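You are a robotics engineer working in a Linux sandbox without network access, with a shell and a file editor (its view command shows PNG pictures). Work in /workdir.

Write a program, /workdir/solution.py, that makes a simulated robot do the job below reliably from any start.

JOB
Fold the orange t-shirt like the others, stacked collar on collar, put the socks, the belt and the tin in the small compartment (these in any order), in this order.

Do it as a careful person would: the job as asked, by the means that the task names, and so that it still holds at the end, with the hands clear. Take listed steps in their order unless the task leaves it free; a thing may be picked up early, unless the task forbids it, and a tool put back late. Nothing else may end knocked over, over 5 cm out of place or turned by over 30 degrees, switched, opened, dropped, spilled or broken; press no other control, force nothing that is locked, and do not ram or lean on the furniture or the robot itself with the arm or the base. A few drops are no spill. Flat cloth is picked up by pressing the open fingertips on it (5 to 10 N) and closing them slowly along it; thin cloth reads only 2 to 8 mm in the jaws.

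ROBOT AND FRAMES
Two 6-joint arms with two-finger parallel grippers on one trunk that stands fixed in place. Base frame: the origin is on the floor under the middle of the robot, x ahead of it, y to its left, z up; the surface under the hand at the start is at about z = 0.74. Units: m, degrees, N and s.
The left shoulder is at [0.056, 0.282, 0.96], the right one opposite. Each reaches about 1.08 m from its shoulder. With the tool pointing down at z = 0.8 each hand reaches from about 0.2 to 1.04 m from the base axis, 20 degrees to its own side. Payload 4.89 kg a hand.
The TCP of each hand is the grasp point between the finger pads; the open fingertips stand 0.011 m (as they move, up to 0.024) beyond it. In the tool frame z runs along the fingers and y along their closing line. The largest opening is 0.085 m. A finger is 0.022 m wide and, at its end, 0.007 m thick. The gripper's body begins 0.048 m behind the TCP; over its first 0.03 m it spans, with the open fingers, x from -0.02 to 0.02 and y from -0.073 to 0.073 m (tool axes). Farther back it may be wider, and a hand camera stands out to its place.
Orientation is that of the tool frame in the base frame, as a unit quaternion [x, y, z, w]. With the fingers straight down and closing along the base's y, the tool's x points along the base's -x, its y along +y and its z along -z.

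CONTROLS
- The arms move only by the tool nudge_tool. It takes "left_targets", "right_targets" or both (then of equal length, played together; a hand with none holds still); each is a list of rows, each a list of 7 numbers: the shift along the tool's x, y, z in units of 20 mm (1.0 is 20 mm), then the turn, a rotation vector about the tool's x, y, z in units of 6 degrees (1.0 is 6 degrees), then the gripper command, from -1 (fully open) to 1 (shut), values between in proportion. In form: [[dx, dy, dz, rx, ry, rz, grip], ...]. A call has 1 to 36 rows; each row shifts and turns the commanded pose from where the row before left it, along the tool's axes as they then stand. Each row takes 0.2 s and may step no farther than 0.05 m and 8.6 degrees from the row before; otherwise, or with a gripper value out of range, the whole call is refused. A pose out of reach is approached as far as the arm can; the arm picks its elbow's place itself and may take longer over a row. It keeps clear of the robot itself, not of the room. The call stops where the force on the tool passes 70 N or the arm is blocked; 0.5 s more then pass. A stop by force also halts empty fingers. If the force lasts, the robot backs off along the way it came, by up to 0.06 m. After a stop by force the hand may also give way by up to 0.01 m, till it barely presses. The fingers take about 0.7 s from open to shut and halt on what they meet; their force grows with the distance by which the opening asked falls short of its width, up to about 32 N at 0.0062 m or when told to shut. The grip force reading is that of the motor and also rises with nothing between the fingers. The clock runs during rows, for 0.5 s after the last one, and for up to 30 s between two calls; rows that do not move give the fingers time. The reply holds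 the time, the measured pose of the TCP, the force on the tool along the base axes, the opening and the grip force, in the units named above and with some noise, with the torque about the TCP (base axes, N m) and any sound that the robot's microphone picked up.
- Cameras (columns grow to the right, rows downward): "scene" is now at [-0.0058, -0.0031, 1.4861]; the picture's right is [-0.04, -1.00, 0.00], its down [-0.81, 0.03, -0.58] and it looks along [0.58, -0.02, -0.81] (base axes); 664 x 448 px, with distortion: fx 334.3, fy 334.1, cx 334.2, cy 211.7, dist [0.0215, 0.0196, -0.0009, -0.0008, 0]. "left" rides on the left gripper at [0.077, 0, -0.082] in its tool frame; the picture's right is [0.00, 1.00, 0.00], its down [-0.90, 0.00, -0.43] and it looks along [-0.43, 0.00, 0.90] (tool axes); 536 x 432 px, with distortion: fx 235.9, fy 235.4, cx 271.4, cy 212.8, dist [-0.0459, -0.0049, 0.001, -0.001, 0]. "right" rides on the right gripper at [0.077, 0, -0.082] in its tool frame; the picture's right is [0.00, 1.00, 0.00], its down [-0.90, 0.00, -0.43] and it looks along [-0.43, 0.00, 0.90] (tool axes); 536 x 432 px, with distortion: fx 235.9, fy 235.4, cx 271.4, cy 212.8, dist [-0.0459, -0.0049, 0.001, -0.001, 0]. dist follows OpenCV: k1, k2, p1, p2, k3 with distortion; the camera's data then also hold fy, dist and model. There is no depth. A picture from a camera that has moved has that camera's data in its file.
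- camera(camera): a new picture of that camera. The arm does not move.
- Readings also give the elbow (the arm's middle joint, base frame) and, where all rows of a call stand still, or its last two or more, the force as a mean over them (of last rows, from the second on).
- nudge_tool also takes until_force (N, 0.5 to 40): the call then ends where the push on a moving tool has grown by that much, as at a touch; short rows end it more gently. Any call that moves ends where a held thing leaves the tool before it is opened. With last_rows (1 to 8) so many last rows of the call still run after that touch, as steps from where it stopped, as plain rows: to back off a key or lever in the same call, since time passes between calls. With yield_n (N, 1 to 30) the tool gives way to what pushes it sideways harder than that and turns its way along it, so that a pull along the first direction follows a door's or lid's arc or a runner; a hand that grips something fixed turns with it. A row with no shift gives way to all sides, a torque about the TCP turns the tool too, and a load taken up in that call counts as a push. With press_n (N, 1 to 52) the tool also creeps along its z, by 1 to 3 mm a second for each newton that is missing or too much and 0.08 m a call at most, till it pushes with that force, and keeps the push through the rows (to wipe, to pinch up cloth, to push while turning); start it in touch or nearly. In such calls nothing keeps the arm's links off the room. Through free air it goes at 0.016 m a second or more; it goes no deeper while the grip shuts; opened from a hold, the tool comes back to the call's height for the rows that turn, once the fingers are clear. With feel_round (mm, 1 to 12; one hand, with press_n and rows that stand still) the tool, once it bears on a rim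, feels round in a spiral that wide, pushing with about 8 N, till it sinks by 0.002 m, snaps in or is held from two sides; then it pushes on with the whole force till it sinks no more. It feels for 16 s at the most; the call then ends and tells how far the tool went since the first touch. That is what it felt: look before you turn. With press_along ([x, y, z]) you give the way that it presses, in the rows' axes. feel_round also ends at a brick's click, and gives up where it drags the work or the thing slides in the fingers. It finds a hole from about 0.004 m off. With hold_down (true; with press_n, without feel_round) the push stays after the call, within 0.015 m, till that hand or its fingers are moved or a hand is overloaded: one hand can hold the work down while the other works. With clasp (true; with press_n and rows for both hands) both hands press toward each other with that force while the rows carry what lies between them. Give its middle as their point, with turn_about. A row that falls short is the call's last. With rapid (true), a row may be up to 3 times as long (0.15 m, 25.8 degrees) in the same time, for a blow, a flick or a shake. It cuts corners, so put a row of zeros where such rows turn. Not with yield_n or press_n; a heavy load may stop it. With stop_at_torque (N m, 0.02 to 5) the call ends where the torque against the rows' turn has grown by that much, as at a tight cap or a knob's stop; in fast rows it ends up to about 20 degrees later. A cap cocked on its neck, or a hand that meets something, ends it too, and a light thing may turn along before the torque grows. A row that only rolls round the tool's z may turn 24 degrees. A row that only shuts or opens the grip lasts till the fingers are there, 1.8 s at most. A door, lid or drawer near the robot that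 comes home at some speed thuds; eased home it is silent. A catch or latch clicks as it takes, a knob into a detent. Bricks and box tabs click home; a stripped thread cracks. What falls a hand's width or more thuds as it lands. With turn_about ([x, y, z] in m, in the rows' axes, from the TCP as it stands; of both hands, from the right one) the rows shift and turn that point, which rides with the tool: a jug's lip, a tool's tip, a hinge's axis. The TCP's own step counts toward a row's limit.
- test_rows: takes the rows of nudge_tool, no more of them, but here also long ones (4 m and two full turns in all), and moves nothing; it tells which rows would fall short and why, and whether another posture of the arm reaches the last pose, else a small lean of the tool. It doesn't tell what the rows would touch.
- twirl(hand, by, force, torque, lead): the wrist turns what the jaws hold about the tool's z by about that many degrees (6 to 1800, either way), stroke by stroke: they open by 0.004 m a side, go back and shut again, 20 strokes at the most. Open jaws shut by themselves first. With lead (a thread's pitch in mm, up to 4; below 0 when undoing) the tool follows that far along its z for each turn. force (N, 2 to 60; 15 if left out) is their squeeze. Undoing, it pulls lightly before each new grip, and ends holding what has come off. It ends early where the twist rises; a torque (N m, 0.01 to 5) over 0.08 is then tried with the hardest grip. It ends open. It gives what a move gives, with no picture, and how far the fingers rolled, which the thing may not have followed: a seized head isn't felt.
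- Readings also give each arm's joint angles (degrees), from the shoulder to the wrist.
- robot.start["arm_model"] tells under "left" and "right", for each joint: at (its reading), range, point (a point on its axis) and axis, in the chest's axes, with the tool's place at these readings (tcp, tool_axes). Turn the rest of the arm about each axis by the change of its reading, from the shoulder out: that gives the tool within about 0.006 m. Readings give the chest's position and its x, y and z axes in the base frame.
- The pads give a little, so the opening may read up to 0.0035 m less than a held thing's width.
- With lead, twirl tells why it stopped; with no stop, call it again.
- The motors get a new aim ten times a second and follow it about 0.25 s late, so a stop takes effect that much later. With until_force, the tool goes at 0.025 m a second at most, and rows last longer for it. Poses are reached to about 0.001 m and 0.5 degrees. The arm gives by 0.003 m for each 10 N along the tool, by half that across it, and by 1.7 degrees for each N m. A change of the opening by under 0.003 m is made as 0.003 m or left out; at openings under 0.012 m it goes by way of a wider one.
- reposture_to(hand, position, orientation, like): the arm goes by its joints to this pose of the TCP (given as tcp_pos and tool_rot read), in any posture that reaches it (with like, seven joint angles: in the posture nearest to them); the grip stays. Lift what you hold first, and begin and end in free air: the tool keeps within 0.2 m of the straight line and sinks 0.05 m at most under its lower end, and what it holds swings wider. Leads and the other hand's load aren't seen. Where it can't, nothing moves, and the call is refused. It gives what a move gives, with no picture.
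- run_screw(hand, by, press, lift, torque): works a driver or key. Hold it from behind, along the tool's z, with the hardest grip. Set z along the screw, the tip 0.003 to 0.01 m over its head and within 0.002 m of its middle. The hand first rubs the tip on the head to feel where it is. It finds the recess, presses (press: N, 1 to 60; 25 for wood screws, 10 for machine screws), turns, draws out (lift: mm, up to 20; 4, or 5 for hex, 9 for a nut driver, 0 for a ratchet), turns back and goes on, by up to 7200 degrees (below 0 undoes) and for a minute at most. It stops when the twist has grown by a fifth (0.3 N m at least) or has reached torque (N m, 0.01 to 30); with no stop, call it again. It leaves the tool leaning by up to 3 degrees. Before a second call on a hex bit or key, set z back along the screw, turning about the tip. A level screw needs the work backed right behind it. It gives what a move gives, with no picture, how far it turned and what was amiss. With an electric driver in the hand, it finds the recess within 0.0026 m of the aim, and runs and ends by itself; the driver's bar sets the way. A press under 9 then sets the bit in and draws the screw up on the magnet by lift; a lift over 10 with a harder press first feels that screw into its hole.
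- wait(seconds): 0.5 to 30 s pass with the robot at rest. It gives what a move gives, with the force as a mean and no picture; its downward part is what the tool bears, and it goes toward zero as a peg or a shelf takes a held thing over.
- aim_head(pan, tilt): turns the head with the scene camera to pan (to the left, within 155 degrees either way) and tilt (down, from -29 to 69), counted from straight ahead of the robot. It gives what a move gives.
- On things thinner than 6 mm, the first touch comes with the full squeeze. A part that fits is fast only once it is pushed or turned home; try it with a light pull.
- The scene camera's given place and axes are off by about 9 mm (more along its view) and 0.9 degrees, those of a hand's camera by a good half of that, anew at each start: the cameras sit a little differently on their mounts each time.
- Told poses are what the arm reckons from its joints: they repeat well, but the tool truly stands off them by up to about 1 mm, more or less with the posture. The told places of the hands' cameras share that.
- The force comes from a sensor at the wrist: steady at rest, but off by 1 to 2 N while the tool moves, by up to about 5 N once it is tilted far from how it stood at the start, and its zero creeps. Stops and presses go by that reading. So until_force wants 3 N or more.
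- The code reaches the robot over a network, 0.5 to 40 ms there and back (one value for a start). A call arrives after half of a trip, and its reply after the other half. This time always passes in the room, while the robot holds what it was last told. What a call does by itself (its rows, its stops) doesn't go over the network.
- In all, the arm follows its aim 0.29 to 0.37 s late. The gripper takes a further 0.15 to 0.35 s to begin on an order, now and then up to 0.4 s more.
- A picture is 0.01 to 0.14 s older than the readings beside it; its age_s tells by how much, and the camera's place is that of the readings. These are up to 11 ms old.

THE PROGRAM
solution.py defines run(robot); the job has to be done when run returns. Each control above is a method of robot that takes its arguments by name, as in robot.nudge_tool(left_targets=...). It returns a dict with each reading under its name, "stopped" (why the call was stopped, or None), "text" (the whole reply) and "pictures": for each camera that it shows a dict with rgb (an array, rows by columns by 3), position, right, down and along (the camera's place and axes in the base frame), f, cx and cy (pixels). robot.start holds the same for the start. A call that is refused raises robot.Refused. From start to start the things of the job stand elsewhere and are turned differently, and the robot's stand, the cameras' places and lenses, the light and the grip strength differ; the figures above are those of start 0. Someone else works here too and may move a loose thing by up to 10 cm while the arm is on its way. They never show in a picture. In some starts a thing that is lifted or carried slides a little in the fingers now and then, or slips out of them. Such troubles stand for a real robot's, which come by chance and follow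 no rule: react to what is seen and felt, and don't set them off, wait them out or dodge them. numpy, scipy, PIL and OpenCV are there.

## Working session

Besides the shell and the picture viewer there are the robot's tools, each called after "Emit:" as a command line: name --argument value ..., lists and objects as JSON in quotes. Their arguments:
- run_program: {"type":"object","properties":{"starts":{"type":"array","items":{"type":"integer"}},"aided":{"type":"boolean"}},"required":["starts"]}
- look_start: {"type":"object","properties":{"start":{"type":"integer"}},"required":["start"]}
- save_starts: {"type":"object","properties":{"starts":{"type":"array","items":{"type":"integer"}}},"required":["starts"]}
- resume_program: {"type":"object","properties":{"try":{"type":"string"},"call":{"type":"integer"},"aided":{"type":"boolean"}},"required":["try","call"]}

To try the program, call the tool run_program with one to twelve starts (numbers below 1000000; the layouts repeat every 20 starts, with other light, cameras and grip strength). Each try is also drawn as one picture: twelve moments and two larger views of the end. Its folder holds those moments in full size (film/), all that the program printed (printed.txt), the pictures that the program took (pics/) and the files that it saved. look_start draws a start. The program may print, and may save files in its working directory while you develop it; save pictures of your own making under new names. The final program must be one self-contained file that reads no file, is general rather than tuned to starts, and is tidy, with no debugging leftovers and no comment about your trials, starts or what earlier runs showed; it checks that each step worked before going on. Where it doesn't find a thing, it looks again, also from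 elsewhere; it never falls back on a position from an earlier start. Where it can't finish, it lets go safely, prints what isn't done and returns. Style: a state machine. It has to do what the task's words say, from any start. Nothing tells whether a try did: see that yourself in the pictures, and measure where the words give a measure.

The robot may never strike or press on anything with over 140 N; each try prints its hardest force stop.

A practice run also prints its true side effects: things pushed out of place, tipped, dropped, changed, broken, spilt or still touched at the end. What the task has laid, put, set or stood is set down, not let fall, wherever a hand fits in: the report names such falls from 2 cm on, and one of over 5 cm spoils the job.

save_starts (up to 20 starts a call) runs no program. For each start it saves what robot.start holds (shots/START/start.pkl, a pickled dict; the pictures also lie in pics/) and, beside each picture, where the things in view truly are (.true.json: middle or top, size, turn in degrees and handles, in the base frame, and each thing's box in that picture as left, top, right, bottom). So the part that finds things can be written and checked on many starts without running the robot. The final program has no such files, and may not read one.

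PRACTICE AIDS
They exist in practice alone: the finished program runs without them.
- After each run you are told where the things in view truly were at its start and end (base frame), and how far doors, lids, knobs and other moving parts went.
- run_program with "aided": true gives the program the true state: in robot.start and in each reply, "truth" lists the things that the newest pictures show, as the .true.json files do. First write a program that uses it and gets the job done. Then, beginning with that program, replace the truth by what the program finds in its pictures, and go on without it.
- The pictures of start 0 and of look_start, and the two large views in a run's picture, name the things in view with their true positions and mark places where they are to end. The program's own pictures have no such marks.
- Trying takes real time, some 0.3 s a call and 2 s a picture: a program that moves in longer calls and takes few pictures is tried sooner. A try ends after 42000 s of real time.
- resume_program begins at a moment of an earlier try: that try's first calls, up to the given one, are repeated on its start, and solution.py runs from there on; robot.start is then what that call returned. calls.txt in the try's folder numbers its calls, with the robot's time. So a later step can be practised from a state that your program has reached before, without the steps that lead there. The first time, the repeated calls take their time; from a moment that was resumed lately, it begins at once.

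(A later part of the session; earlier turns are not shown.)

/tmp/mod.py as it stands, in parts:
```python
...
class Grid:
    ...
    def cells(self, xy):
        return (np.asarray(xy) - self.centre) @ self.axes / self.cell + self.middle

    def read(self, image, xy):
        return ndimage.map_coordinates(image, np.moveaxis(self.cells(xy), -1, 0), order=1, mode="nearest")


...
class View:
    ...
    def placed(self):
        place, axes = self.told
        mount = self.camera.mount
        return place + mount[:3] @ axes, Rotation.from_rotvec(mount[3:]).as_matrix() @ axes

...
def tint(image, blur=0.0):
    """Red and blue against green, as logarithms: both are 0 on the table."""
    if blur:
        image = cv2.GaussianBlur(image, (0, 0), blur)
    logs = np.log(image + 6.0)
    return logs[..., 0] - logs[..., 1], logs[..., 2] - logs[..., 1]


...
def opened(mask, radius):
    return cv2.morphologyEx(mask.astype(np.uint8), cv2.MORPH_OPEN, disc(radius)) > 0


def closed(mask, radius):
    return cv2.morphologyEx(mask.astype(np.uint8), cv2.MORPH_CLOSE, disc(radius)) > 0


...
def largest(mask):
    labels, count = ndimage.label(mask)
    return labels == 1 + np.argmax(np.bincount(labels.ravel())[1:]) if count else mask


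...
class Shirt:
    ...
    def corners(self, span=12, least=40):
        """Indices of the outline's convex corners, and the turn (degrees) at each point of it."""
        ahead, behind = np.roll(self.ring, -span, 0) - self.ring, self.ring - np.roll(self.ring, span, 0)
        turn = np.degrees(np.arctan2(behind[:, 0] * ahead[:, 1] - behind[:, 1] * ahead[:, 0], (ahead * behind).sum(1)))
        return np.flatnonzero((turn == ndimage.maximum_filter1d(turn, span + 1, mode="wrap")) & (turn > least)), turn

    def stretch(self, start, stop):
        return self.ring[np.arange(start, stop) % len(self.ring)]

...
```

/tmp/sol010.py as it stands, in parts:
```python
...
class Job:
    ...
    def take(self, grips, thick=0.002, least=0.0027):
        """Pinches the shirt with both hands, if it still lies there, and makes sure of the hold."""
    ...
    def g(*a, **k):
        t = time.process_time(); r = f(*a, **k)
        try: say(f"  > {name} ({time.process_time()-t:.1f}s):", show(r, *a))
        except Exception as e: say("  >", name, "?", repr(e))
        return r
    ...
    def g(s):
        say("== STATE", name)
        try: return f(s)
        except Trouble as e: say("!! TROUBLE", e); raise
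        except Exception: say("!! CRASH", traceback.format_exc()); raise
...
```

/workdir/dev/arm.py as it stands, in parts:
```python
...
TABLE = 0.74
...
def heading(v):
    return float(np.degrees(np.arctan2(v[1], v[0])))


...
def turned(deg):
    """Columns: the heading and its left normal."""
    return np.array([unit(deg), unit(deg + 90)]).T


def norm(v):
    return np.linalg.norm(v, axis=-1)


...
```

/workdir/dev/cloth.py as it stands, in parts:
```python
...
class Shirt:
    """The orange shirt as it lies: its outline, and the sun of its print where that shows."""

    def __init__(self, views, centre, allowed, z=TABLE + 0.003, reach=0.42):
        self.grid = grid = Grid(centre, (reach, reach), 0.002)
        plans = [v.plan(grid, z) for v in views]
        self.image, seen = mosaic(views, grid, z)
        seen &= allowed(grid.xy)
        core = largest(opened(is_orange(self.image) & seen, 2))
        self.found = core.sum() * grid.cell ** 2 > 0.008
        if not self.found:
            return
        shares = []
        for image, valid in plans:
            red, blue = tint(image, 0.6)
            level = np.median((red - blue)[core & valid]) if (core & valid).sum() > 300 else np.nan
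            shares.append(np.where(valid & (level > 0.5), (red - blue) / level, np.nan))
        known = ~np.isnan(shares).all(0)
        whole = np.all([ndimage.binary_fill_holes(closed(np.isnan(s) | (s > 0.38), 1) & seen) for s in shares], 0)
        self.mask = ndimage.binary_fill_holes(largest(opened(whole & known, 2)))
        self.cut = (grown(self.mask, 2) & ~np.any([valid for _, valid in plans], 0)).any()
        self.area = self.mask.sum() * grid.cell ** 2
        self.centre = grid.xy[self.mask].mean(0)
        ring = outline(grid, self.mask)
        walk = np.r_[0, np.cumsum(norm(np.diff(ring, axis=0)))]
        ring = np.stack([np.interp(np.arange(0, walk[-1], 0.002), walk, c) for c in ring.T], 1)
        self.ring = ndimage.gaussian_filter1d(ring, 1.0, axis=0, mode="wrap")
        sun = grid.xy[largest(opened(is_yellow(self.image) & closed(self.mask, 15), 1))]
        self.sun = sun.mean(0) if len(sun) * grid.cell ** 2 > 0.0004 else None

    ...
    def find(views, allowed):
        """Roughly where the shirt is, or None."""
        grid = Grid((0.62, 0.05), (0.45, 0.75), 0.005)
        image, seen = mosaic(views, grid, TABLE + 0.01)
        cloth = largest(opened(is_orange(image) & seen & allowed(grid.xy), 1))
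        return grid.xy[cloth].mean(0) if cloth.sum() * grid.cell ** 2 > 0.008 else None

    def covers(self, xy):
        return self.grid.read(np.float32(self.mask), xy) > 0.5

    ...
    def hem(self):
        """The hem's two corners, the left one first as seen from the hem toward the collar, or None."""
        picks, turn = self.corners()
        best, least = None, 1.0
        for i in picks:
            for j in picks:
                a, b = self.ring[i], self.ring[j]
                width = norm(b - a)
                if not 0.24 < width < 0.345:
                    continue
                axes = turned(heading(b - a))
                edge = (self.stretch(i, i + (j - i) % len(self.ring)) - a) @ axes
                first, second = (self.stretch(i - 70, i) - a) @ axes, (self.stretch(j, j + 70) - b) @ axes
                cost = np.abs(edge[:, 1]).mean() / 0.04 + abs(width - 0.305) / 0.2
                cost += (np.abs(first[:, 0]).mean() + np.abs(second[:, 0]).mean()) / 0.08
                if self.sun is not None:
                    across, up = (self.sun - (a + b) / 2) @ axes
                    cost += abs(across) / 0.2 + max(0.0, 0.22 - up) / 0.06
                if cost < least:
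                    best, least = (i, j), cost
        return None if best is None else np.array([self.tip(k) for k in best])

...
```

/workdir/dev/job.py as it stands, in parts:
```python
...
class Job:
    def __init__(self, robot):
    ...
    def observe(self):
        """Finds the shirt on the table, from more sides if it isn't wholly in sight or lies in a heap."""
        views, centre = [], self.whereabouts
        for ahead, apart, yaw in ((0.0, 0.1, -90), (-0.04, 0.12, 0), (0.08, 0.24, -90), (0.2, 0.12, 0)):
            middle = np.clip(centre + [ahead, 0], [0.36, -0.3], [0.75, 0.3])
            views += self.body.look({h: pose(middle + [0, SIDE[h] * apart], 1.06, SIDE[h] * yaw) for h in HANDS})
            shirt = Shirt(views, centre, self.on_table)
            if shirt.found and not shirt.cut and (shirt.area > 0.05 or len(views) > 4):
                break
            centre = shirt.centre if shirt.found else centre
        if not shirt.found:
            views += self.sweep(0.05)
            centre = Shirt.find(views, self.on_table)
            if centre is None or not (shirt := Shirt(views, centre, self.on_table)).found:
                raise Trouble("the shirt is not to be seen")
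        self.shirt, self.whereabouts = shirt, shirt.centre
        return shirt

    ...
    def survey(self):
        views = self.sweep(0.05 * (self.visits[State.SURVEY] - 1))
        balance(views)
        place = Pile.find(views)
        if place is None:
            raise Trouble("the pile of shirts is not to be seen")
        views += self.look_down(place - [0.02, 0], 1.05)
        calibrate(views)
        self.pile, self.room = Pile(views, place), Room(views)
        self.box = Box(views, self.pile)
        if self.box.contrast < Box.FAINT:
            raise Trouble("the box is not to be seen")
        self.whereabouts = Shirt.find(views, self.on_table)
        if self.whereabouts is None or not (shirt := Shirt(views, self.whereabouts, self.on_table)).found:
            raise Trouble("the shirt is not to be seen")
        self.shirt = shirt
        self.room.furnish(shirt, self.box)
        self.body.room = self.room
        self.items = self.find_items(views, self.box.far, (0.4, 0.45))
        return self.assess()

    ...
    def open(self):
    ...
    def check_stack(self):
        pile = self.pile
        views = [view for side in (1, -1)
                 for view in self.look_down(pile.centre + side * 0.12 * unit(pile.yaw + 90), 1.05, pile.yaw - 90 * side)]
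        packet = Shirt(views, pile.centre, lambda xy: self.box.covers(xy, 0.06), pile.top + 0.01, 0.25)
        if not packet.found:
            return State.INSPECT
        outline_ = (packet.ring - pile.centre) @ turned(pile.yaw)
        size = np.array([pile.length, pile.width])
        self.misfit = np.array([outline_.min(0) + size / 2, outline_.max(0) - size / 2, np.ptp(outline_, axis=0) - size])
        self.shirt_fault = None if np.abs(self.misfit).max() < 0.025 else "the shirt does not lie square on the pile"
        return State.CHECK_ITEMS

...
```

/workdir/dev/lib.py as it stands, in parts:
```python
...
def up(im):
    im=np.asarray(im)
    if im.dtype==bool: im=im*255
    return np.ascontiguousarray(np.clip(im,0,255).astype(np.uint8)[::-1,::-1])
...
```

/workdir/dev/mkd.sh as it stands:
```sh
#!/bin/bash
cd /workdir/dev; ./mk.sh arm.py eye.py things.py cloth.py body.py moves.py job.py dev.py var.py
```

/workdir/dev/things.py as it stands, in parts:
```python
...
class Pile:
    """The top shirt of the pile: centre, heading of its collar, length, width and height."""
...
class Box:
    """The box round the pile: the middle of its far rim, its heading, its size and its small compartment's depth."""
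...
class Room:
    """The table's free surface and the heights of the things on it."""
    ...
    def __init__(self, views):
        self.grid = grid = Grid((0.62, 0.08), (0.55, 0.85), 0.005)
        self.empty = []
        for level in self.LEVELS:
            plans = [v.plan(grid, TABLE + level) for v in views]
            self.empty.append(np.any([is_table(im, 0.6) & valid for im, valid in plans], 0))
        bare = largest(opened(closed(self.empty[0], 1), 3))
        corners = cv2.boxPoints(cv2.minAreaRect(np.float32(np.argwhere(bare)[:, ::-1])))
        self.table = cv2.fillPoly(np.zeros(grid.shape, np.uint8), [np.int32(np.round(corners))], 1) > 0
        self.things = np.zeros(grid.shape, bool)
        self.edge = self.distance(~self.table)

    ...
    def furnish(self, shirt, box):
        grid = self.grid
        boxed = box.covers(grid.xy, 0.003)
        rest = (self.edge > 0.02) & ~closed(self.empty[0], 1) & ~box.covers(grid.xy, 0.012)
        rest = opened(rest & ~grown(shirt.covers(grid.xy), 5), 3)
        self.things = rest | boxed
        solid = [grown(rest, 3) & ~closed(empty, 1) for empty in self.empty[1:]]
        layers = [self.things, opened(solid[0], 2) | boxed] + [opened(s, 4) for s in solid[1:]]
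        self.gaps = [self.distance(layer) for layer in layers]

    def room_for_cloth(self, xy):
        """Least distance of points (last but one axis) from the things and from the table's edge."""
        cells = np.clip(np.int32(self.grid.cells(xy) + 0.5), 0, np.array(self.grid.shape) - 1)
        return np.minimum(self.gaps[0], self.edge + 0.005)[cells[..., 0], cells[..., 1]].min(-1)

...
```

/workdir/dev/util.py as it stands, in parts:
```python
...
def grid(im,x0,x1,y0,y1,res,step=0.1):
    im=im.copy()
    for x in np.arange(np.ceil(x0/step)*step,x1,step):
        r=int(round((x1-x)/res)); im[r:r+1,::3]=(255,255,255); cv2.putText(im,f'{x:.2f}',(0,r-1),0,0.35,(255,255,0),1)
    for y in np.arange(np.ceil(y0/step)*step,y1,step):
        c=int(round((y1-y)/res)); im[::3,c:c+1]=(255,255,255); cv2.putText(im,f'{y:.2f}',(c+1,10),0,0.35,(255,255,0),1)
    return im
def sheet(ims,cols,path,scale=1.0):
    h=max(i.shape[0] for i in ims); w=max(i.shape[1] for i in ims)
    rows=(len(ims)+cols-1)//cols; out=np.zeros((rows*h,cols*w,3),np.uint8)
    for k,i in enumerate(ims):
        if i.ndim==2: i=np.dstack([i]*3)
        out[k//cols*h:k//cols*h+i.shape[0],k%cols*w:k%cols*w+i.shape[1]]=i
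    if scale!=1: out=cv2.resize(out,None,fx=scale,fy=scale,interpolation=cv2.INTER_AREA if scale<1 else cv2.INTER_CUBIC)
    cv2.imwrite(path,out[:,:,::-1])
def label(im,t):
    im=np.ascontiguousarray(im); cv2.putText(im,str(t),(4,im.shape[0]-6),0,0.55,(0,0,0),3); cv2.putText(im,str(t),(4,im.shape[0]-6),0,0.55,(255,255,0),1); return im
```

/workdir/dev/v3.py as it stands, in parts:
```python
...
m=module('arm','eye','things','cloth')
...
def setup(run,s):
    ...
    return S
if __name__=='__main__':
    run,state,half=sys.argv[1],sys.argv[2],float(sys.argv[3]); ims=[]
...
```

View /tmp/a.png

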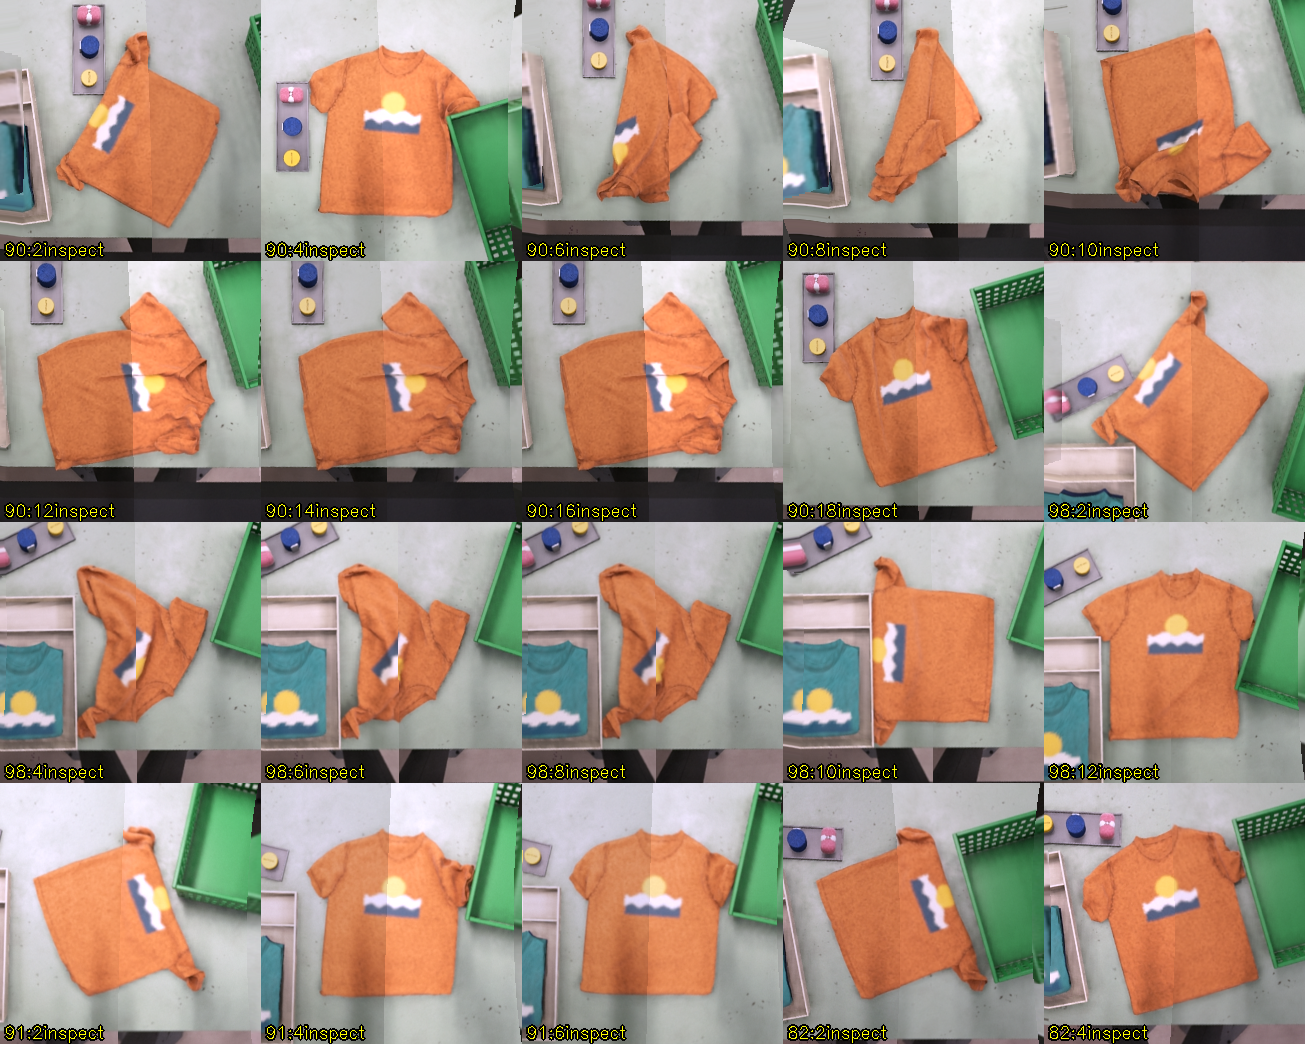

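```bash
cd /workdir/dev; grep -v "TRUTH [sbtg]" ../runs/010_start98/log.txt | awk '/== STATE spread/{n++} n==1' | grep -v camera | cut -c1-250 | head -34; cat eye.py | sed -n 1,125p
```

```text
== STATE spread
  > best_place (1.9s): (array([ 0.58, -0.04]), 0) room 0.005 cost 0.000
!! TROUBLE the hands cannot get at the shirt
== STATE inspect
[ 52] t=97.6 real=3089 n=1 ['rapid'] stop=None m=0.070 | l [0.501 0.09  1.06 ] [-90.   0.  -0.] F[ 0.   0.6 -0.6] w=84.8 | r [ 0.501 -0.109  1.061] [90. -0. -0.] F[-0.2 -0.2 -0.5] w=84.8
  > assess (0.0s): State.OPEN area 0.078 cut False sun [ 0.45  -0.013] off 0.000 hem None None
== STATE open
  > best_place (1.7s): (array([ 0.74, -0.01]), 50) room 0.007 cost 0.006
  > best_place (1.1s): (array([ 0.5 , -0.02]), 90) room 0.005 cost 0.000
[ 55] t=103.7 real=3110 n=10 ['rapid'] stop=None m=0.076 | l [0.31 0.09 0.84] [67. -0.  0.] F[ 0.4 -0.5 -0.6] w=84.8 | r [ 0.592 -0.102  0.84 ] [50.  0.  0.] F[-0.3 -0.4  0.1] w=84.8
  > still_at (0.0s): 0.7
  > still_at (0.0s): 0.97
[ 58] t=105.4 real=3153 n=5 [] stop=None m=0.013 | l [0.311 0.089 0.748] [67.  0. -0.] F[-0.2  0.2  1.6] w=36.3 | r [ 0.591 -0.103  0.748] [50.  0.  0.] F[ 0.7 -0.5  0.4] w=36.3
[ 59] t=111.7 real=3559 n=4 ['press_n'] stop=None m=0.012 | l [0.311 0.088 0.745] [67.  0.  0.] F[-0.3  0.3  5.9] w=5.7 | r [ 0.591 -0.102  0.742] [49.  0.  0.] F[0.2 1.3 5.8] w=4.0
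[ 60] t=115.2 real=3717 n=14 [] stop=None m=0.254 | l [0.503 0.176 1.088] [ 0. -0. -0.] F[-0.9 -1.  -0.2] w=4.8 | r [ 0.503 -0.193  1.089] [ 0. -0. -0.] F[ 0.3  0.8 -0.5] w=4.0
   TRUTH orange t-shirt {'centre': [0.508, -0.021, 1.002], 'corners': [[0.494, -0.235, 1.054], [0.531, 0.192, 1.055], [0.5, 0.197, 1.076], [0.466, -0.23, 1.059]], 'top_z': 1.112, 'own_corners': [[0.535, -0.178, 0.829], [0.543, 0.11, 0.816], [0.509, 0
  > shows_print (0.0s): 0.0
[ 62] t=119.7 real=3972 n=16 [] stop=None m=0.022 | l [ 0.683 -0.181  1.07 ] [-90.   3. -11.] F[-0.9  0.2 -0.5] w=3.2 | r [ 0.315 -0.18   1.07 ] [-90.   0.   0.] F[ 1.1 -0.4 -0.2] w=4.0
[ 63] t=122.4 real=4091 n=10 [] stop=None m=0.014 | l [0.691 0.11  0.755] [-90.   0.   0.] F[-2.2  0.1  1. ] w=3.2 | r [0.311 0.11  0.755] [-90.   0.  -0.] F[ 2.  -0.4 -0.5] w=4.0
[ 64] t=124.1 real=4159 n=5 [] stop=None m=0.064 | l [0.712 0.11  0.84 ] [-90.   0.   0.] F[0.4 0.6 0.5] w=40.3 | r [0.288 0.11  0.839] [-90.   0.   0.] F[ 0.3 -0.7 -0.2] w=39.9
== STATE inspect
[ 65] t=127.2 real=4169 n=12 ['rapid'] stop=None m=0.069 | l [0.5  0.08 1.06] [-90.   0.  -0.] F[ 0.   0.5 -0.1] w=84.8 | r [ 0.5   -0.119  1.061] [90. -0.  0.] F[-0.1 -0.4 -0.7] w=85.3
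   TRUTH orange t-shirt {'centre': [0.486, 0.031, 0.748], 'corners': [[0.318, -0.15, 0.753], [0.616, -0.164, 0.744], [0.709, 0.127, 0.746], [0.268, 0.131, 0.746]], 'top_z': 0.778, 'own_corners': [[0.318, -0.15, 0.753], [0.607, -0.158, 0.742], [0.712,
  > assess (0.1s): State.SPREAD area 0.102 cut False sun [0.492 0.116] off -0.001 hem (array([ 0.315, -0.154,  0.618, -0.168]), 0.304, 87) origin [0.491 0.117] yaw 85.0 top 0.017 len 0.301 L [0.154 0.157 0.162 0.164 0.165 0.168 0.169 0.222] R [0.155 


# ---------------------------------------------------------------- cameras

class Grid:
    """A level raster in the base frame: rows run along the heading, columns to its left."""

    def __init__(self, centre, reach, cell, yaw=0.0):
        self.cell, self.axes, self.centre = cell, turned(yaw), np.array(centre[:2], float)
        self.middle = np.round(np.array(reach) / cell)
        self.u, self.v = (np.arange(-m, m + 1) * cell for m in self.middle)
        self.xy = self.centre + np.stack(np.meshgrid(self.u, self.v, indexing="ij"), -1) @ self.axes.T
        self.shape = self.xy.shape[:2]

    def world(self, cells):
        return self.centre + (np.asarray(cells) - self.middle) * self.cell @ self.axes.T

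    def cells(self, xy):
        return (np.asarray(xy) - self.centre) @ self.axes / self.cell + self.middle

    def read(self, image, xy):
        return ndimage.map_coordinates(image, np.moveaxis(self.cells(xy), -1, 0), order=1, mode="nearest")


class Camera:
    """What is learnt about a hand's camera: how it sits on its mount, and how it renders the table."""

    def __init__(self):
        self.mount = np.zeros(6)
        self.white = np.ones(3)


class View:
    """A picture of a hand's camera, taken with the fingers open."""
    FINGERS = np.array([(0, 298), (88, 288), (158, 236), (209, 236), (207, 300), (197, 346), (345, 346),
                        (333, 300), (331, 236), (384, 236), (452, 288), (536, 298), (536, 432), (0, 432)])

    def __init__(self, picture, camera):
        self.camera = camera
        self.rgb = np.asarray(picture["rgb"], np.float32)
        self.told = np.array(picture["position"]), np.array([picture[k] for k in ("right", "down", "along")])
        self.lens = np.array([[picture["f"], 0, picture["cx"]], [0, picture.get("fy", picture["f"]), picture["cy"]],
                              [0, 0, 1.0]])
        self.dist = np.array(picture.get("dist", np.zeros(5)), float)
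        self.open = np.ones(self.rgb.shape[:2], np.uint8)
        cv2.fillPoly(self.open, [self.FINGERS], 0)

    def placed(self):
        place, axes = self.told
        mount = self.camera.mount
        return place + mount[:3] @ axes, Rotation.from_rotvec(mount[3:]).as_matrix() @ axes

    def pixels(self, xy, z):
        place, axes = self.placed()
        c = (xy - place[:2]) @ axes[:, :2].T + (z - place[2]) * axes[:, 2]
        depth = np.maximum(c[..., 2], 1e-3)
        x, y = c[..., 0] / depth, c[..., 1] / depth
        r2 = np.minimum(x * x + y * y, 3.0)
        k1, k2, p1, p2, k3 = self.dist
        gain = 1 + r2 * (k1 + r2 * (k2 + r2 * k3))
        bent = np.stack([x * gain + 2 * p1 * x * y + p2 * (r2 + 2 * x * x),
                         y * gain + p1 * (r2 + 2 * y * y) + 2 * p2 * x * y], -1)
        bent[r2 >= 3.0] = -9.0
        return (bent * self.lens.diagonal()[:2] + self.lens[:2, 2]).astype(np.float32)

    def rays(self, pixels):
        flat = cv2.undistortPoints(np.asarray(pixels, float).reshape(-1, 1, 2), self.lens, self.dist)[:, 0]
        return np.c_[flat, np.ones(len(flat))]

    def meet(self, rays, z):
        place, axes = self.placed()
        ways = rays @ axes
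        return place[:2] + ways[:, :2] * (z - place[2]) / ways[:, 2:]

    def plan(self, grid, z):
        """The picture laid on a level grid, balanced so that the table is grey, and where it is valid."""
        uv = self.pixels(grid.xy, z)
        image = cv2.remap(self.rgb, uv[..., 0], uv[..., 1], cv2.INTER_LINEAR, borderMode=cv2.BORDER_REPLICATE)
        valid = cv2.remap(self.open, uv[..., 0], uv[..., 1], cv2.INTER_NEAREST) > 0
        return image / self.camera.white.astype(np.float32), valid

    def slant(self, xy, z=TABLE):
        place = self.placed()[0]
        return norm(xy - place[:2]) / (place[2] - z)


def tint(image, blur=0.0):
    """Red and blue against green, as logarithms: both are 0 on the table."""
    if blur:
        image = cv2.GaussianBlur(image, (0, 0), blur)
    logs = np.log(image + 6.0)
    return logs[..., 0] - logs[..., 1], logs[..., 2] - logs[..., 1]


def disc(radius):
    return cv2.getStructuringElement(cv2.MORPH_ELLIPSE, (2 * radius + 1,) * 2)


def opened(mask, radius):
    return cv2.morphologyEx(mask.astype(np.uint8), cv2.MORPH_OPEN, disc(radius)) > 0


def closed(mask, radius):
    return cv2.morphologyEx(mask.astype(np.uint8), cv2.MORPH_CLOSE, disc(radius)) > 0


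def grown(mask, radius):
    return cv2.dilate(mask.astype(np.uint8), disc(radius)) > 0


def largest(mask):
    labels, count = ndimage.label(mask)
    return labels == 1 + np.argmax(np.bincount(labels.ravel())[1:]) if count else mask


def outline(grid, mask):
    """The border of a mask's largest patch, anticlockwise in the base frame."""
    rings = cv2.findContours(mask.astype(np.uint8), cv2.RETR_EXTERNAL, cv2.CHAIN_APPROX_NONE)[0]
    ring = grid.world(max(rings, key=cv2.contourArea)[:, 0, ::-1])
    return ring if cv2.contourArea(np.float32(ring), True) > 0 else ring[::-1]


def is_table(image, blur=1.2):
    red, blue = tint(image, blur)
    return (np.abs(red) < 0.05) & (np.abs(blue) < 0.075) & (image[..., 1] > 40)
```

```bash
cd /workdir/dev; grep -v "TRUTH" ../runs/010_start98/log.txt | sed -n '/== STATE open/,/== STATE spread/p' | grep -v camera | cut -c1-210 | head -42; for s in 82 90 91; do echo "-- $s"; grep -B3 "did not hold" ../runs/010_start$s/log.txt | grep "press_n" | cut -c1-200; done; sed -n 125,140p eye.py
```

```text
== STATE open
  > best_place (1.6s): (array([ 0.74, -0.01]), 50) room 0.007 cost 0.006
  > best_place (0.9s): (array([ 0.5 , -0.02]), 90) room 0.005 cost 0.000
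[ 15] t=23.4 real=85 n=5 ['rapid'] stop=None m=0.033 | l [0.427 0.066 0.841] [35. -0.  0.] F[-0.6  0.3  1. ] w=85.3 | r [ 0.526 -0.092  0.839] [25. -0. -0.] F[ 0.3 -0.6 -0.1] w=85.3
  > still_at (0.0s): 0.94
  > still_at (0.0s): 0.89
[ 18] t=25.1 real=139 n=5 [] stop=None m=0.034 | l [0.428 0.065 0.749] [35. -0. -0.] F[0.2 0.1 2.3] w=35.9 | r [ 0.528 -0.091  0.748] [25.  0.  0.] F[ 0.2  0.1 -0.2] w=35.7
[ 19] t=31.4 real=635 n=4 ['press_n'] stop=None m=0.037 | l [0.429 0.066 0.746] [35. -0.  0.] F[ 0.9 -0.9  6. ] w=4.0 | r [ 0.527 -0.091  0.742] [25.  0.  0.] F[ 0.6 -0.4  6.1] w=3.6
[ 20] t=34.2 real=916 n=11 [] stop=None m=0.255 | l [0.481 0.178 1.089] [ 0.  0. -0.] F[ 0.   0.1 -0.7] w=3.6 | r [ 0.483 -0.193  1.089] [-0. -0. -0.] F[ 0.3  0.4 -1.3] w=3.6
  > shows_print (0.0s): 0.0075
[ 22] t=36.8 real=1188 n=9 [] stop=None m=0.085 | l [ 0.495 -0.014  1.069] [50. -0.  0.] F[ 0.1 -0.2 -0.1] w=3.2 | r [ 0.779 -0.249  1.07 ] [50.  0.  0.] F[-1.  -0.2 -0.6] w=3.6
[ 23] t=40.3 real=1606 n=10 [] stop=None m=0.025 | l [0.678 0.211 0.755] [50.  0. -0.] F[-0.7 -0.1  0.4] w=3.2 | r [ 0.968 -0.032  0.755] [50. 20.  6.] F[ 0.1 -0.4 -1.1] w=3.6
[ 24] t=42.0 real=1706 n=5 [] stop=None m=0.019 | l [0.662 0.225 0.84 ] [50.  0.  0.] F[-0.2  0.   0.3] w=40.3 | r [ 0.985 -0.045  0.839] [50. 23.  6.] F[ 0.4  0.3 -1.7] w=40.3
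== STATE inspect
[ 25] t=45.4 real=1717 n=9 ['rapid'] stop=None m=0.067 | l [0.74  0.09  1.061] [-90.   0.   0.] F[-0.6  0.8 -0.2] w=85.3 | r [ 0.739 -0.108  1.059] [90.  0. -0.] F[ 0.4 -0.5 -0.2] w=84.8
  > assess (0.0s): State.OPEN area 0.101 cut False sun [0.801 0.104] off 0.000 hem None None
== STATE open
  > best_place (1.0s): (array([ 0.74, -0.01]), 50) room 0.007 cost 0.006
  > best_place (0.6s): (array([ 0.5 , -0.02]), 90) room 0.005 cost 0.000
[ 28] t=50.7 real=1735 n=12 ['rapid'] stop=None m=0.022 | l [ 0.53  -0.009  0.841] [95. -0. -0.] F[-0.7  1.1 -0.1] w=85.3 | r [ 0.966 -0.024  0.84 ] [81.  7. 47.] F[ 2.7 -1.9  2.6] w=84.8
  > still_at (0.0s): 0.97
  > still_at (0.0s): 0.7
[ 31] t=52.5 real=1763 n=5 [] stop=None m=0.020 | l [ 0.53  -0.008  0.748] [95. -0. -0.] F[-0.1 -0.1  0.1] w=36.3 | r [ 0.968 -0.023  0.749] [81.  7. 48.] F[ 3.2 -1.6  3.8] w=36.3
[ 32] t=54.5 real=1834 n=4 ['press_n'] stop=None m=0.020 | l [ 0.532 -0.009  0.743] [95.  0. -0.] F[1.1 1.2 7.5] w=2.1 | r [ 0.966 -0.025  0.749] [82.  7. 48.] F[ 4.1 -0.3 10.9] w=3.6
[ 33] t=59.5 real=2015 n=17 [] stop=None m=0.230 | l [0.551 0.194 1.089] [0. 0. 0.] F[-0.2  0.4  0. ] w=2.1 | r [ 0.55  -0.175  1.088] [ 0. -0. -0.] F[-0.1  0.   0. ] w=3.6
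  > shows_print (0.0s): 0.0001
[ 35] t=63.4 real=2197 n=16 [] stop=None m=0.022 | l [ 0.682 -0.18   1.071] [-90.   3. -12.] F[-0.3  0.2 -0.5] w=2.1 | r [ 0.315 -0.18   1.07 ] [-90.   0.   0.] F[ 0.8  0.  -0.6] w=3.2
[ 36] t=67.0 real=2396 n=10 [] stop=None m=0.015 | l [0.692 0.109 0.755] [-90.   0.   0.] F[-0.5 -1.  -0.5] w=2.1 | r [0.309 0.109 0.754] [-90.  -0.  -0.] F[ 0.  -0.5  0.1] w=3.2
[ 37] t=68.7 real=2482 n=5 [] stop=None m=0.063 | l [0.711 0.111 0.84 ] [-90.   0.   0.] F[-0.6  0.2 -0.2] w=39.9 | r [0.289 0.109 0.84 ] [-90.   0.  -0.] F[ 0.  -0.2 -0.9] w=40.3
== STATE inspect
[ 38] t=71.8 real=2493 n=12 ['rapid'] stop=None m=0.075 | l [0.501 0.083 1.062] [-90.  -0.  -0.] F[-0.4 -0.3  0.4] w=85.3 | r [ 0.501 -0.12   1.059] [90. -0.  0.] F[ 0.   0.  -0.4] w=85.3
  > assess (0.0s): State.OPEN area 0.076 cut False sun [ 0.456 -0.024] off 0.000 hem None None
== STATE open
  > best_place (1.8s): (array([ 0.74, -0.01]), 50) room 0.007 cost 0.006
  > best_place (1.2s): (array([ 0.5 , -0.02]), 90) room 0.005 cost 0.000
[ 41] t=78.5 real=2517 n=12 ['rapid'] stop=None m=0.088 | l [0.678 0.108 0.839] [-54.  -0.  -0.] F[-0.6  0.6  0.3] w=85.3 | r [ 0.347 -0.012  0.839] [-90.  -0.  -0.] F[ 0.4 -0.4 -0.5] w=85.3
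  > still_at (0.0s): 0.98
  > still_at (0.0s): 0.94
[ 44] t=80.2 real=2543 n=5 [] stop=None m=0.041 | l [0.679 0.107 0.749] [-54.   0.   0.] F[-0.7 -0.7  1.8] w=36.7 | r [ 0.347 -0.011  0.749] [-90.  -0.  -0.] F[-0.2  0.9  0.7] w=35.9
[ 45] t=86.5 real=2863 n=4 ['press_n'] stop=None m=0.044 | l [0.679 0.107 0.743] [-54.   0.  -0.] F[-1.9  0.6  7.3] w=3.2 | r [ 0.348 -0.011  0.742] [-90.   0.   0.] F[-0.4 -0.2  5.4] w=0.4
!! TROUBLE a pinch did not hold the cloth
[ 46] t=87.4 real=2911 n=1 ['until_force'] stop=None m=0.051 | l [0.679 0.107 0.747] [-54.   0.  -0.] F[-1.2  0.2 -0.8] w=3.2 | r [ 0.348 -0.011  0.742] [-90.   0.   0.] F[-0.4 -0.3  5.4] w=0.4
-- 82
[ 54] t=98.6 real=2647 n=4 ['press_n'] stop=None m=0.026 | l [ 0.813 -0.088  0.743] [13.  3.  0.] F[ 1.4 -0.8  6.2] w=4.1 | r [ 0.449 -0.171  0.744] [13. -0.  0.] F[-0.7 -0.5  5.8] w=2.4
-- 90
[110] t=254.4 real=6225 n=4 ['press_n'] stop=None m=0.021 | l [0.594 0.198 0.743] [21.  0. -0.] F[ 0.6 -0.2  5.4] w=3.1 | r [0.279 0.076 0.745] [21.  1.  0.] F[ 1.3 -0.2  5.7] w=2.0
-- 91
[ 78] t=155.6 real=4285 n=4 ['press_n'] stop=None m=0.028 | l [0.655 0.028 0.745] [-95.   0.  -0.] F[-0.5  0.8  6.8] w=6.4 | r [ 0.641 -0.129  0.745] [85.  0. -0.] F[-0.1  1.3  4.8] w=3.2
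    return (np.abs(red) < 0.05) & (np.abs(blue) < 0.075) & (image[..., 1] > 40)


def is_orange(image):
    red, blue = tint(image)
    return (red > 0.28) & (blue < -0.1) & (red - blue > 0.55) & (image[..., 0] > 45)


def balance(views):
    """Takes the commonest pale colour in front of the robot as the table's, for each camera."""
    grid = Grid((0.62, 0.05), (0.27, 0.45), 0.005)
    for camera in {v.camera for v in views}:
        camera.white = np.ones(3)
        plans = [v.plan(grid, TABLE) for v in views if v.camera is camera]
        seen = np.concatenate([cv2.blur(im, (3, 3))[valid] for im, valid in plans])
        seen = seen[(seen[:, 1] > 70) & (seen.max(1) < 250)]
```

```bash
cd /workdir/dev; python3 - <<'E'
s=open('things.py').read()
s=s.replace('''        self.things = np.zeros(grid.shape, bool)
        self.edge''','''        self.gaps = []
        self.edge''')
s=s.replace('''        self.things = rest | boxed
''','').replace("layers = [self.things, opened","layers = [rest | boxed, opened")
s=s.replace('''    def room_for_cloth(''','''    def hides(self, view, xy, z):
        """Where things may stand between a view and points at a height."""
        eye = view.placed()[0]
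        hidden = np.zeros(xy.shape[:-1], bool)
        for gap, level in zip(self.gaps, TABLE + self.LEVELS):
            if level > z:
                hidden |= self.grid.read(gap, xy + (eye[:2] - xy) * (level - z) / (eye[2] - z)) < 0.02
        return hidden

    def room_for_cloth(''')
open('things.py','w').write(s)
s=open('cloth.py').read()
s=s.replace("def __init__(self, views, centre, allowed, z=TABLE + 0.003, reach=0.42):","def __init__(self, views, centre, room, allowed, z=TABLE + 0.003, reach=0.42):")
old=s[s.index("        shares = []"):s.index("        self.cut =")]
new='''        whole, known = seen.copy(), np.zeros(grid.shape, bool)
        for view, (image, valid) in zip(views, plans):
            red, blue = tint(image, 0.6)
            if (core & valid).sum() > 300 and (level := np.median((red - blue)[core & valid])) > 0.5:
                cloth = valid & (red - blue > 0.38 * level)
                whole &= ndimage.binary_fill_holes(closed(cloth | ~valid | room.hides(view, grid.xy, z), 1) & seen)
                known |= ndimage.binary_fill_holes(closed(cloth | ~valid, 1) & seen) & valid
        self.mask = ndimage.binary_fill_holes(largest(opened(whole & known, 2)))
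        self.found = self.mask.sum() > core.sum() / 2
        if not self.found:
            return
'''
s=s.replace(old,new)
s=s.replace('''        return None if best is None else''','''        self.cost = least
        return None if best is None else''')
open('cloth.py','w').write(s)
s=open('job.py').read()
s=s.replace("Shirt(views, centre, self.on_table)","Shirt(views, centre, self.room, self.on_table)").replace("Shirt(views, self.whereabouts, self.on_table)","Shirt(views, self.whereabouts, self.room, self.on_table)").replace("Shirt(views, pile.centre, lambda","Shirt(views, pile.centre, self.room, lambda")
open('job.py','w').write(s)
E
grep -n "\.things" *.py | grep -v "^e[0-9]\|^t[0-9]" | head -3
cat > t18.py <<'E'
from v3 import *
def rebuild(run,s):
    S=setup(run,s); W=S[0]['views']; place=m.Pile.find(W[:8]); pile=m.Pile(W,place); room=m.Room(W); box=m.Box(W,pile)
    on=lambda xy:(room.grid.read(room.edge,xy)>-0.02)&~box.covers(xy)
    sh=m.Shirt(W,m.Shirt.find(W,on),room,on); room.furnish(sh,box); return S,pile,room,box,on
if __name__=='__main__':
  ims=[]
  for s in sys.argv[2:]:
    S,pile,room,box,on=rebuild(sys.argv[1],s); last=None; out=[]
    for i,st in enumerate(S):
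        last=st['truth'] or last
        if st['name']=='inspect' and st['views']:
            sh=m.Shirt(st['views'],last['centre'],room,on); c=sh.hem(); own=np.array(last['own_corners'])[:2,:2]
            err=None if c is None else round(float(min(m.norm(c-own).max(),m.norm(c[::-1]-own).max())),3)
            out.append(f"{i}:a{sh.area:.3f} c{sh.cost:.2f} e{err}")
            if (s,i) in (('90',4),('98',2),('98',12),('89',4),('98',6)):
                im=np.uint8(np.clip(sh.image,0,255)); cv2.polylines(im,[np.int32(sh.grid.cells(sh.ring)[:,::-1])],True,(0,0,255)); ims.append(label(up(im),f'{s}:{i}'))
    print(s,*out,sep=' | ')
  if ims: sheet(ims,3,'/tmp/a.png')
E
python3 t18.py 010 80 82 85 87 89 90 91 92 93 94 95 98
```

```text
80 | 2:a0.105 c0.45 e0.014 | 4:a0.137 c0.23 e0.015
82 | 2:a0.105 c0.29 e0.011 | 4:a0.137 c0.20 e0.01
85 | 2:a0.105 c0.46 e0.015 | 4:a0.133 c0.21 e0.018
87 | 2:a0.103 c0.35 e0.013 | 4:a0.137 c0.31 e0.011
89 | 2:a0.104 c0.32 e0.011 | 4:a0.141 c0.20 e0.011
90 | 2:a0.102 c0.73 e0.02 | 4:a0.136 c0.75 e0.034 | 6:a0.069 c1.00 eNone | 8:a0.056 c0.66 e0.302 | 10:a0.120 c0.58 e0.026 | 12:a0.129 c0.69 e0.024 | 14:a0.129 c0.68 e0.024 | 16:a0.129 c0.70 e0.025 | 18:a0.125 c0.27 e0.025
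91 | 2:a0.103 c0.65 e0.028 | 4:a0.134 c0.44 e0.039 | 6:a0.133 c0.51 e0.042
92 | 3:a0.104 c0.38 e0.011 | 5:a0.141 c0.26 e0.017
93 | 2:a0.105 c0.46 e0.01 | 4:a0.134 c0.23 e0.01
94 | 2:a0.102 c0.46 e0.015 | 4:a0.140 c0.24 e0.016
95 | 2:a0.099 c0.53 e0.013 | 4:a0.135 c0.19 e0.016
98 | 2:a0.103 c1.00 eNone | 4:a0.078 c1.00 eNone | 6:a0.080 c1.00 eNone | 8:a0.080 c1.00 eNone | 10:a0.104 c0.42 e0.015 | 12:a0.140 c0.30 e0.022
```

View /tmp/a.png

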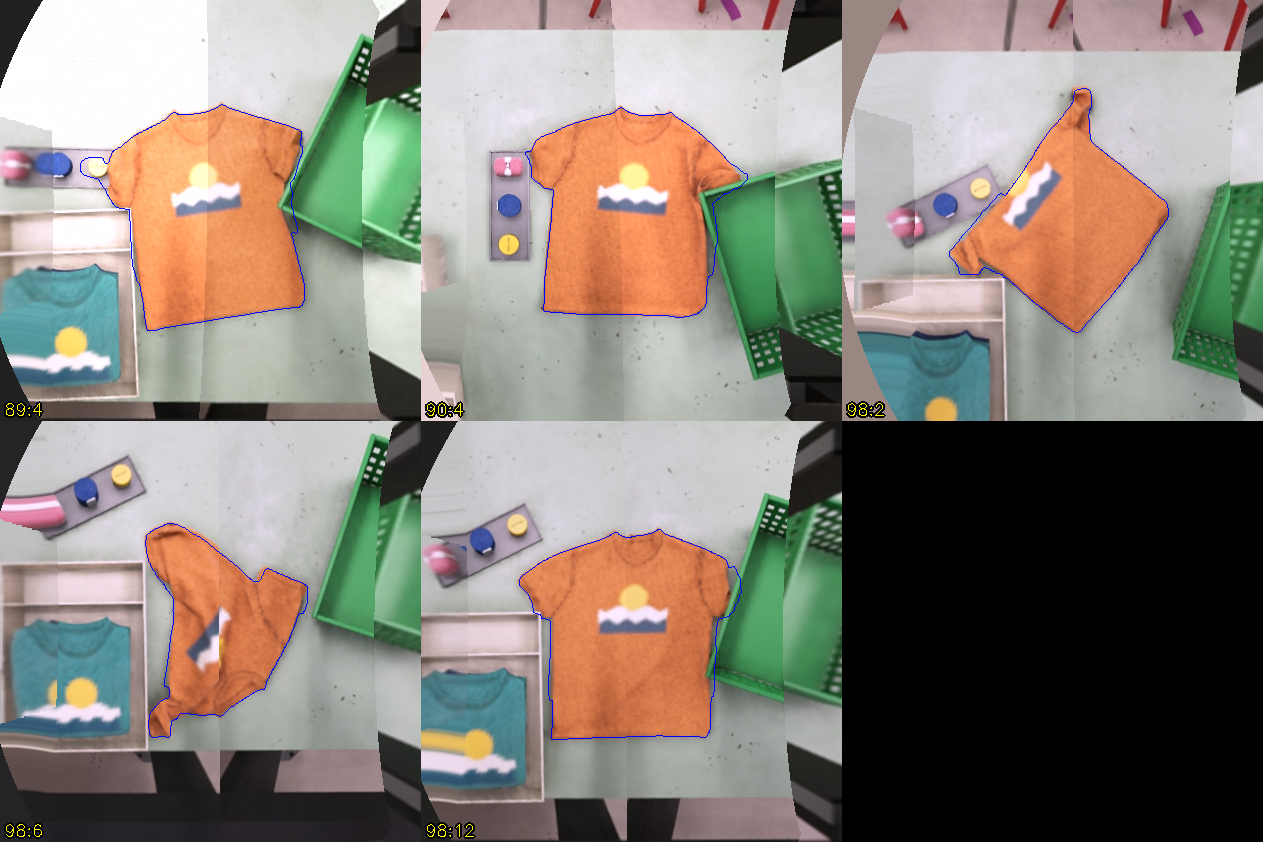

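```bash
cd /workdir/dev; cat > t19.py <<'E'
from t18 import *
np.set_printoptions(precision=3,suppress=True,linewidth=200)
for s,k in (('98',2),('90',2),('90',4),('91',2),('90',8)):
    S,pile,room,box,on=rebuild('010',s); st=S[k]; sh=m.Shirt(st['views'],st['truth']['centre'],room,on)
    picks,turn=sh.corners(); print(s,k,'sun',sh.sun,st['truth']['own_corners'][:2]); 
    if s=='98': print(np.c_[sh.ring[picks],turn[picks]])
    for i in picks:
      for j in picks:
        a,b=sh.ring[i],sh.ring[j]; w=m.norm(b-a)
        if not 0.24<w<0.36: continue
        axes=m.turned(m.heading(b-a)); e=(sh.stretch(i,i+(j-i)%len(sh.ring))-a)@axes; f,g=(sh.stretch(i-70,i)-a)@axes,(sh.stretch(j,j+70)-b)@axes
        c=[np.abs(e[:,1]).mean()/0.04,abs(w-0.305)/0.2,np.abs(f[:,0]).mean()/.08,np.abs(g[:,0]).mean()/.08]
        if sum(c)<1.2: print('  ',a,b,np.array(c),None if sh.sun is None else (sh.sun-(a+b)/2)@axes)
E
python3 t19.py
```

```text
98 2 sun [0.8   0.104] [[0.504, -0.008, 0.742], [0.752, -0.183, 0.742]]
[[ 0.504 -0.012 72.541]
 [ 0.991 -0.033 73.07 ]
 [ 0.989 -0.006 65.677]
 [ 0.78   0.148 40.645]
 [ 0.663  0.246 69.524]
 [ 0.622  0.224 65.22 ]
 [ 0.62   0.191 43.075]]
   [0.663 0.246] [ 0.504 -0.012] [0.24  0.012 0.112 0.157] [-0.102  0.191]
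   [0.622 0.224] [ 0.504 -0.012] [0.436 0.21  0.319 0.231] [-0.104  0.214]
90 2 sun [0.499 0.248] [[0.23, 0.076, 0.742], [0.505, -0.036, 0.742]]
   [0.23  0.076] [ 0.521 -0.044] [0.399 0.051 0.038 0.115] [0.026 0.262]
   [ 0.521 -0.044] [0.687 0.178] [0.383 0.135 0.404 0.203] [0.083 0.192]
   [0.368 0.355] [0.23  0.076] [0.145 0.031 0.126 0.09 ] [-0.119  0.165]
   [0.353 0.351] [0.23  0.076] [0.133 0.017 0.09  0.119] [-0.117  0.175]
90 4 sun [0.721 0.025] [[0.461, 0.211, 0.742], [0.466, -0.086, 0.745]]
   [0.768 0.245] [0.454 0.207] [0.518 0.057 0.366 0.178] [-0.086  0.212]
   [0.454 0.207] [ 0.462 -0.116] [0.301 0.09  0.068 0.158] [0.027 0.263]
91 2 sun [ 0.677 -0.208] [[0.727, 0.109, 0.742], [0.465, -0.022, 0.742]]
   [ 0.842 -0.184] [0.723 0.107] [0.165 0.045 0.157 0.089] [-0.117  0.161]
   [0.723 0.107] [ 0.44  -0.026] [0.363 0.039 0.022 0.136] [0.019 0.265]
   [ 0.44  -0.026] [ 0.493 -0.313] [0.381 0.066 0.398 0.289] [0.076 0.2  ]
90 8 sun None [[0.682, 0.162, 0.742], [0.458, 0.039, 0.747]]
   [0.252 0.262] [0.453 0.044] [0.115 0.046 0.208 0.289] None
   [0.453 0.044] [0.681 0.169] [0.16  0.225 0.151 0.299] None
```

```bash
cd /workdir/dev; cat > t19.py <<'E'
from t18 import *
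np.set_printoptions(precision=3,suppress=True,linewidth=200)
S,pile,room,box,on=rebuild('010','98'); st=S[2]; sh=m.Shirt(st['views'],st['truth']['centre'],room,on)
k=m.norm(sh.ring-[0.752,-0.183]).argmin(); print(k,len(sh.ring),sh.ring[k]); print(sh.corners()[1].take(range(k-20,k+20,3),mode='wrap')); print(sh.corners(20)[1].take(range(k-20,k+20,3),mode='wrap'))
print(sh.ring.take(range(k-20,k+20,4),0,mode='wrap').T)
E
python3 t19.py
```

```text
163 741 [ 0.753 -0.192]
[ 7.625 13.295 23.195 31.694 36.097 37.951 36.024 36.836 38.802 37.891 29.418 15.372  2.914 -3.751]
[18.259 26.849 35.395 44.587 50.923 58.633 58.304 56.92  53.134 48.194 38.881 27.426 17.22  11.955]
[[ 0.719  0.725  0.731  0.738  0.745  0.753  0.76   0.767  0.772  0.776]
 [-0.181 -0.186 -0.19  -0.193 -0.194 -0.192 -0.191 -0.187 -0.181 -0.175]]
```

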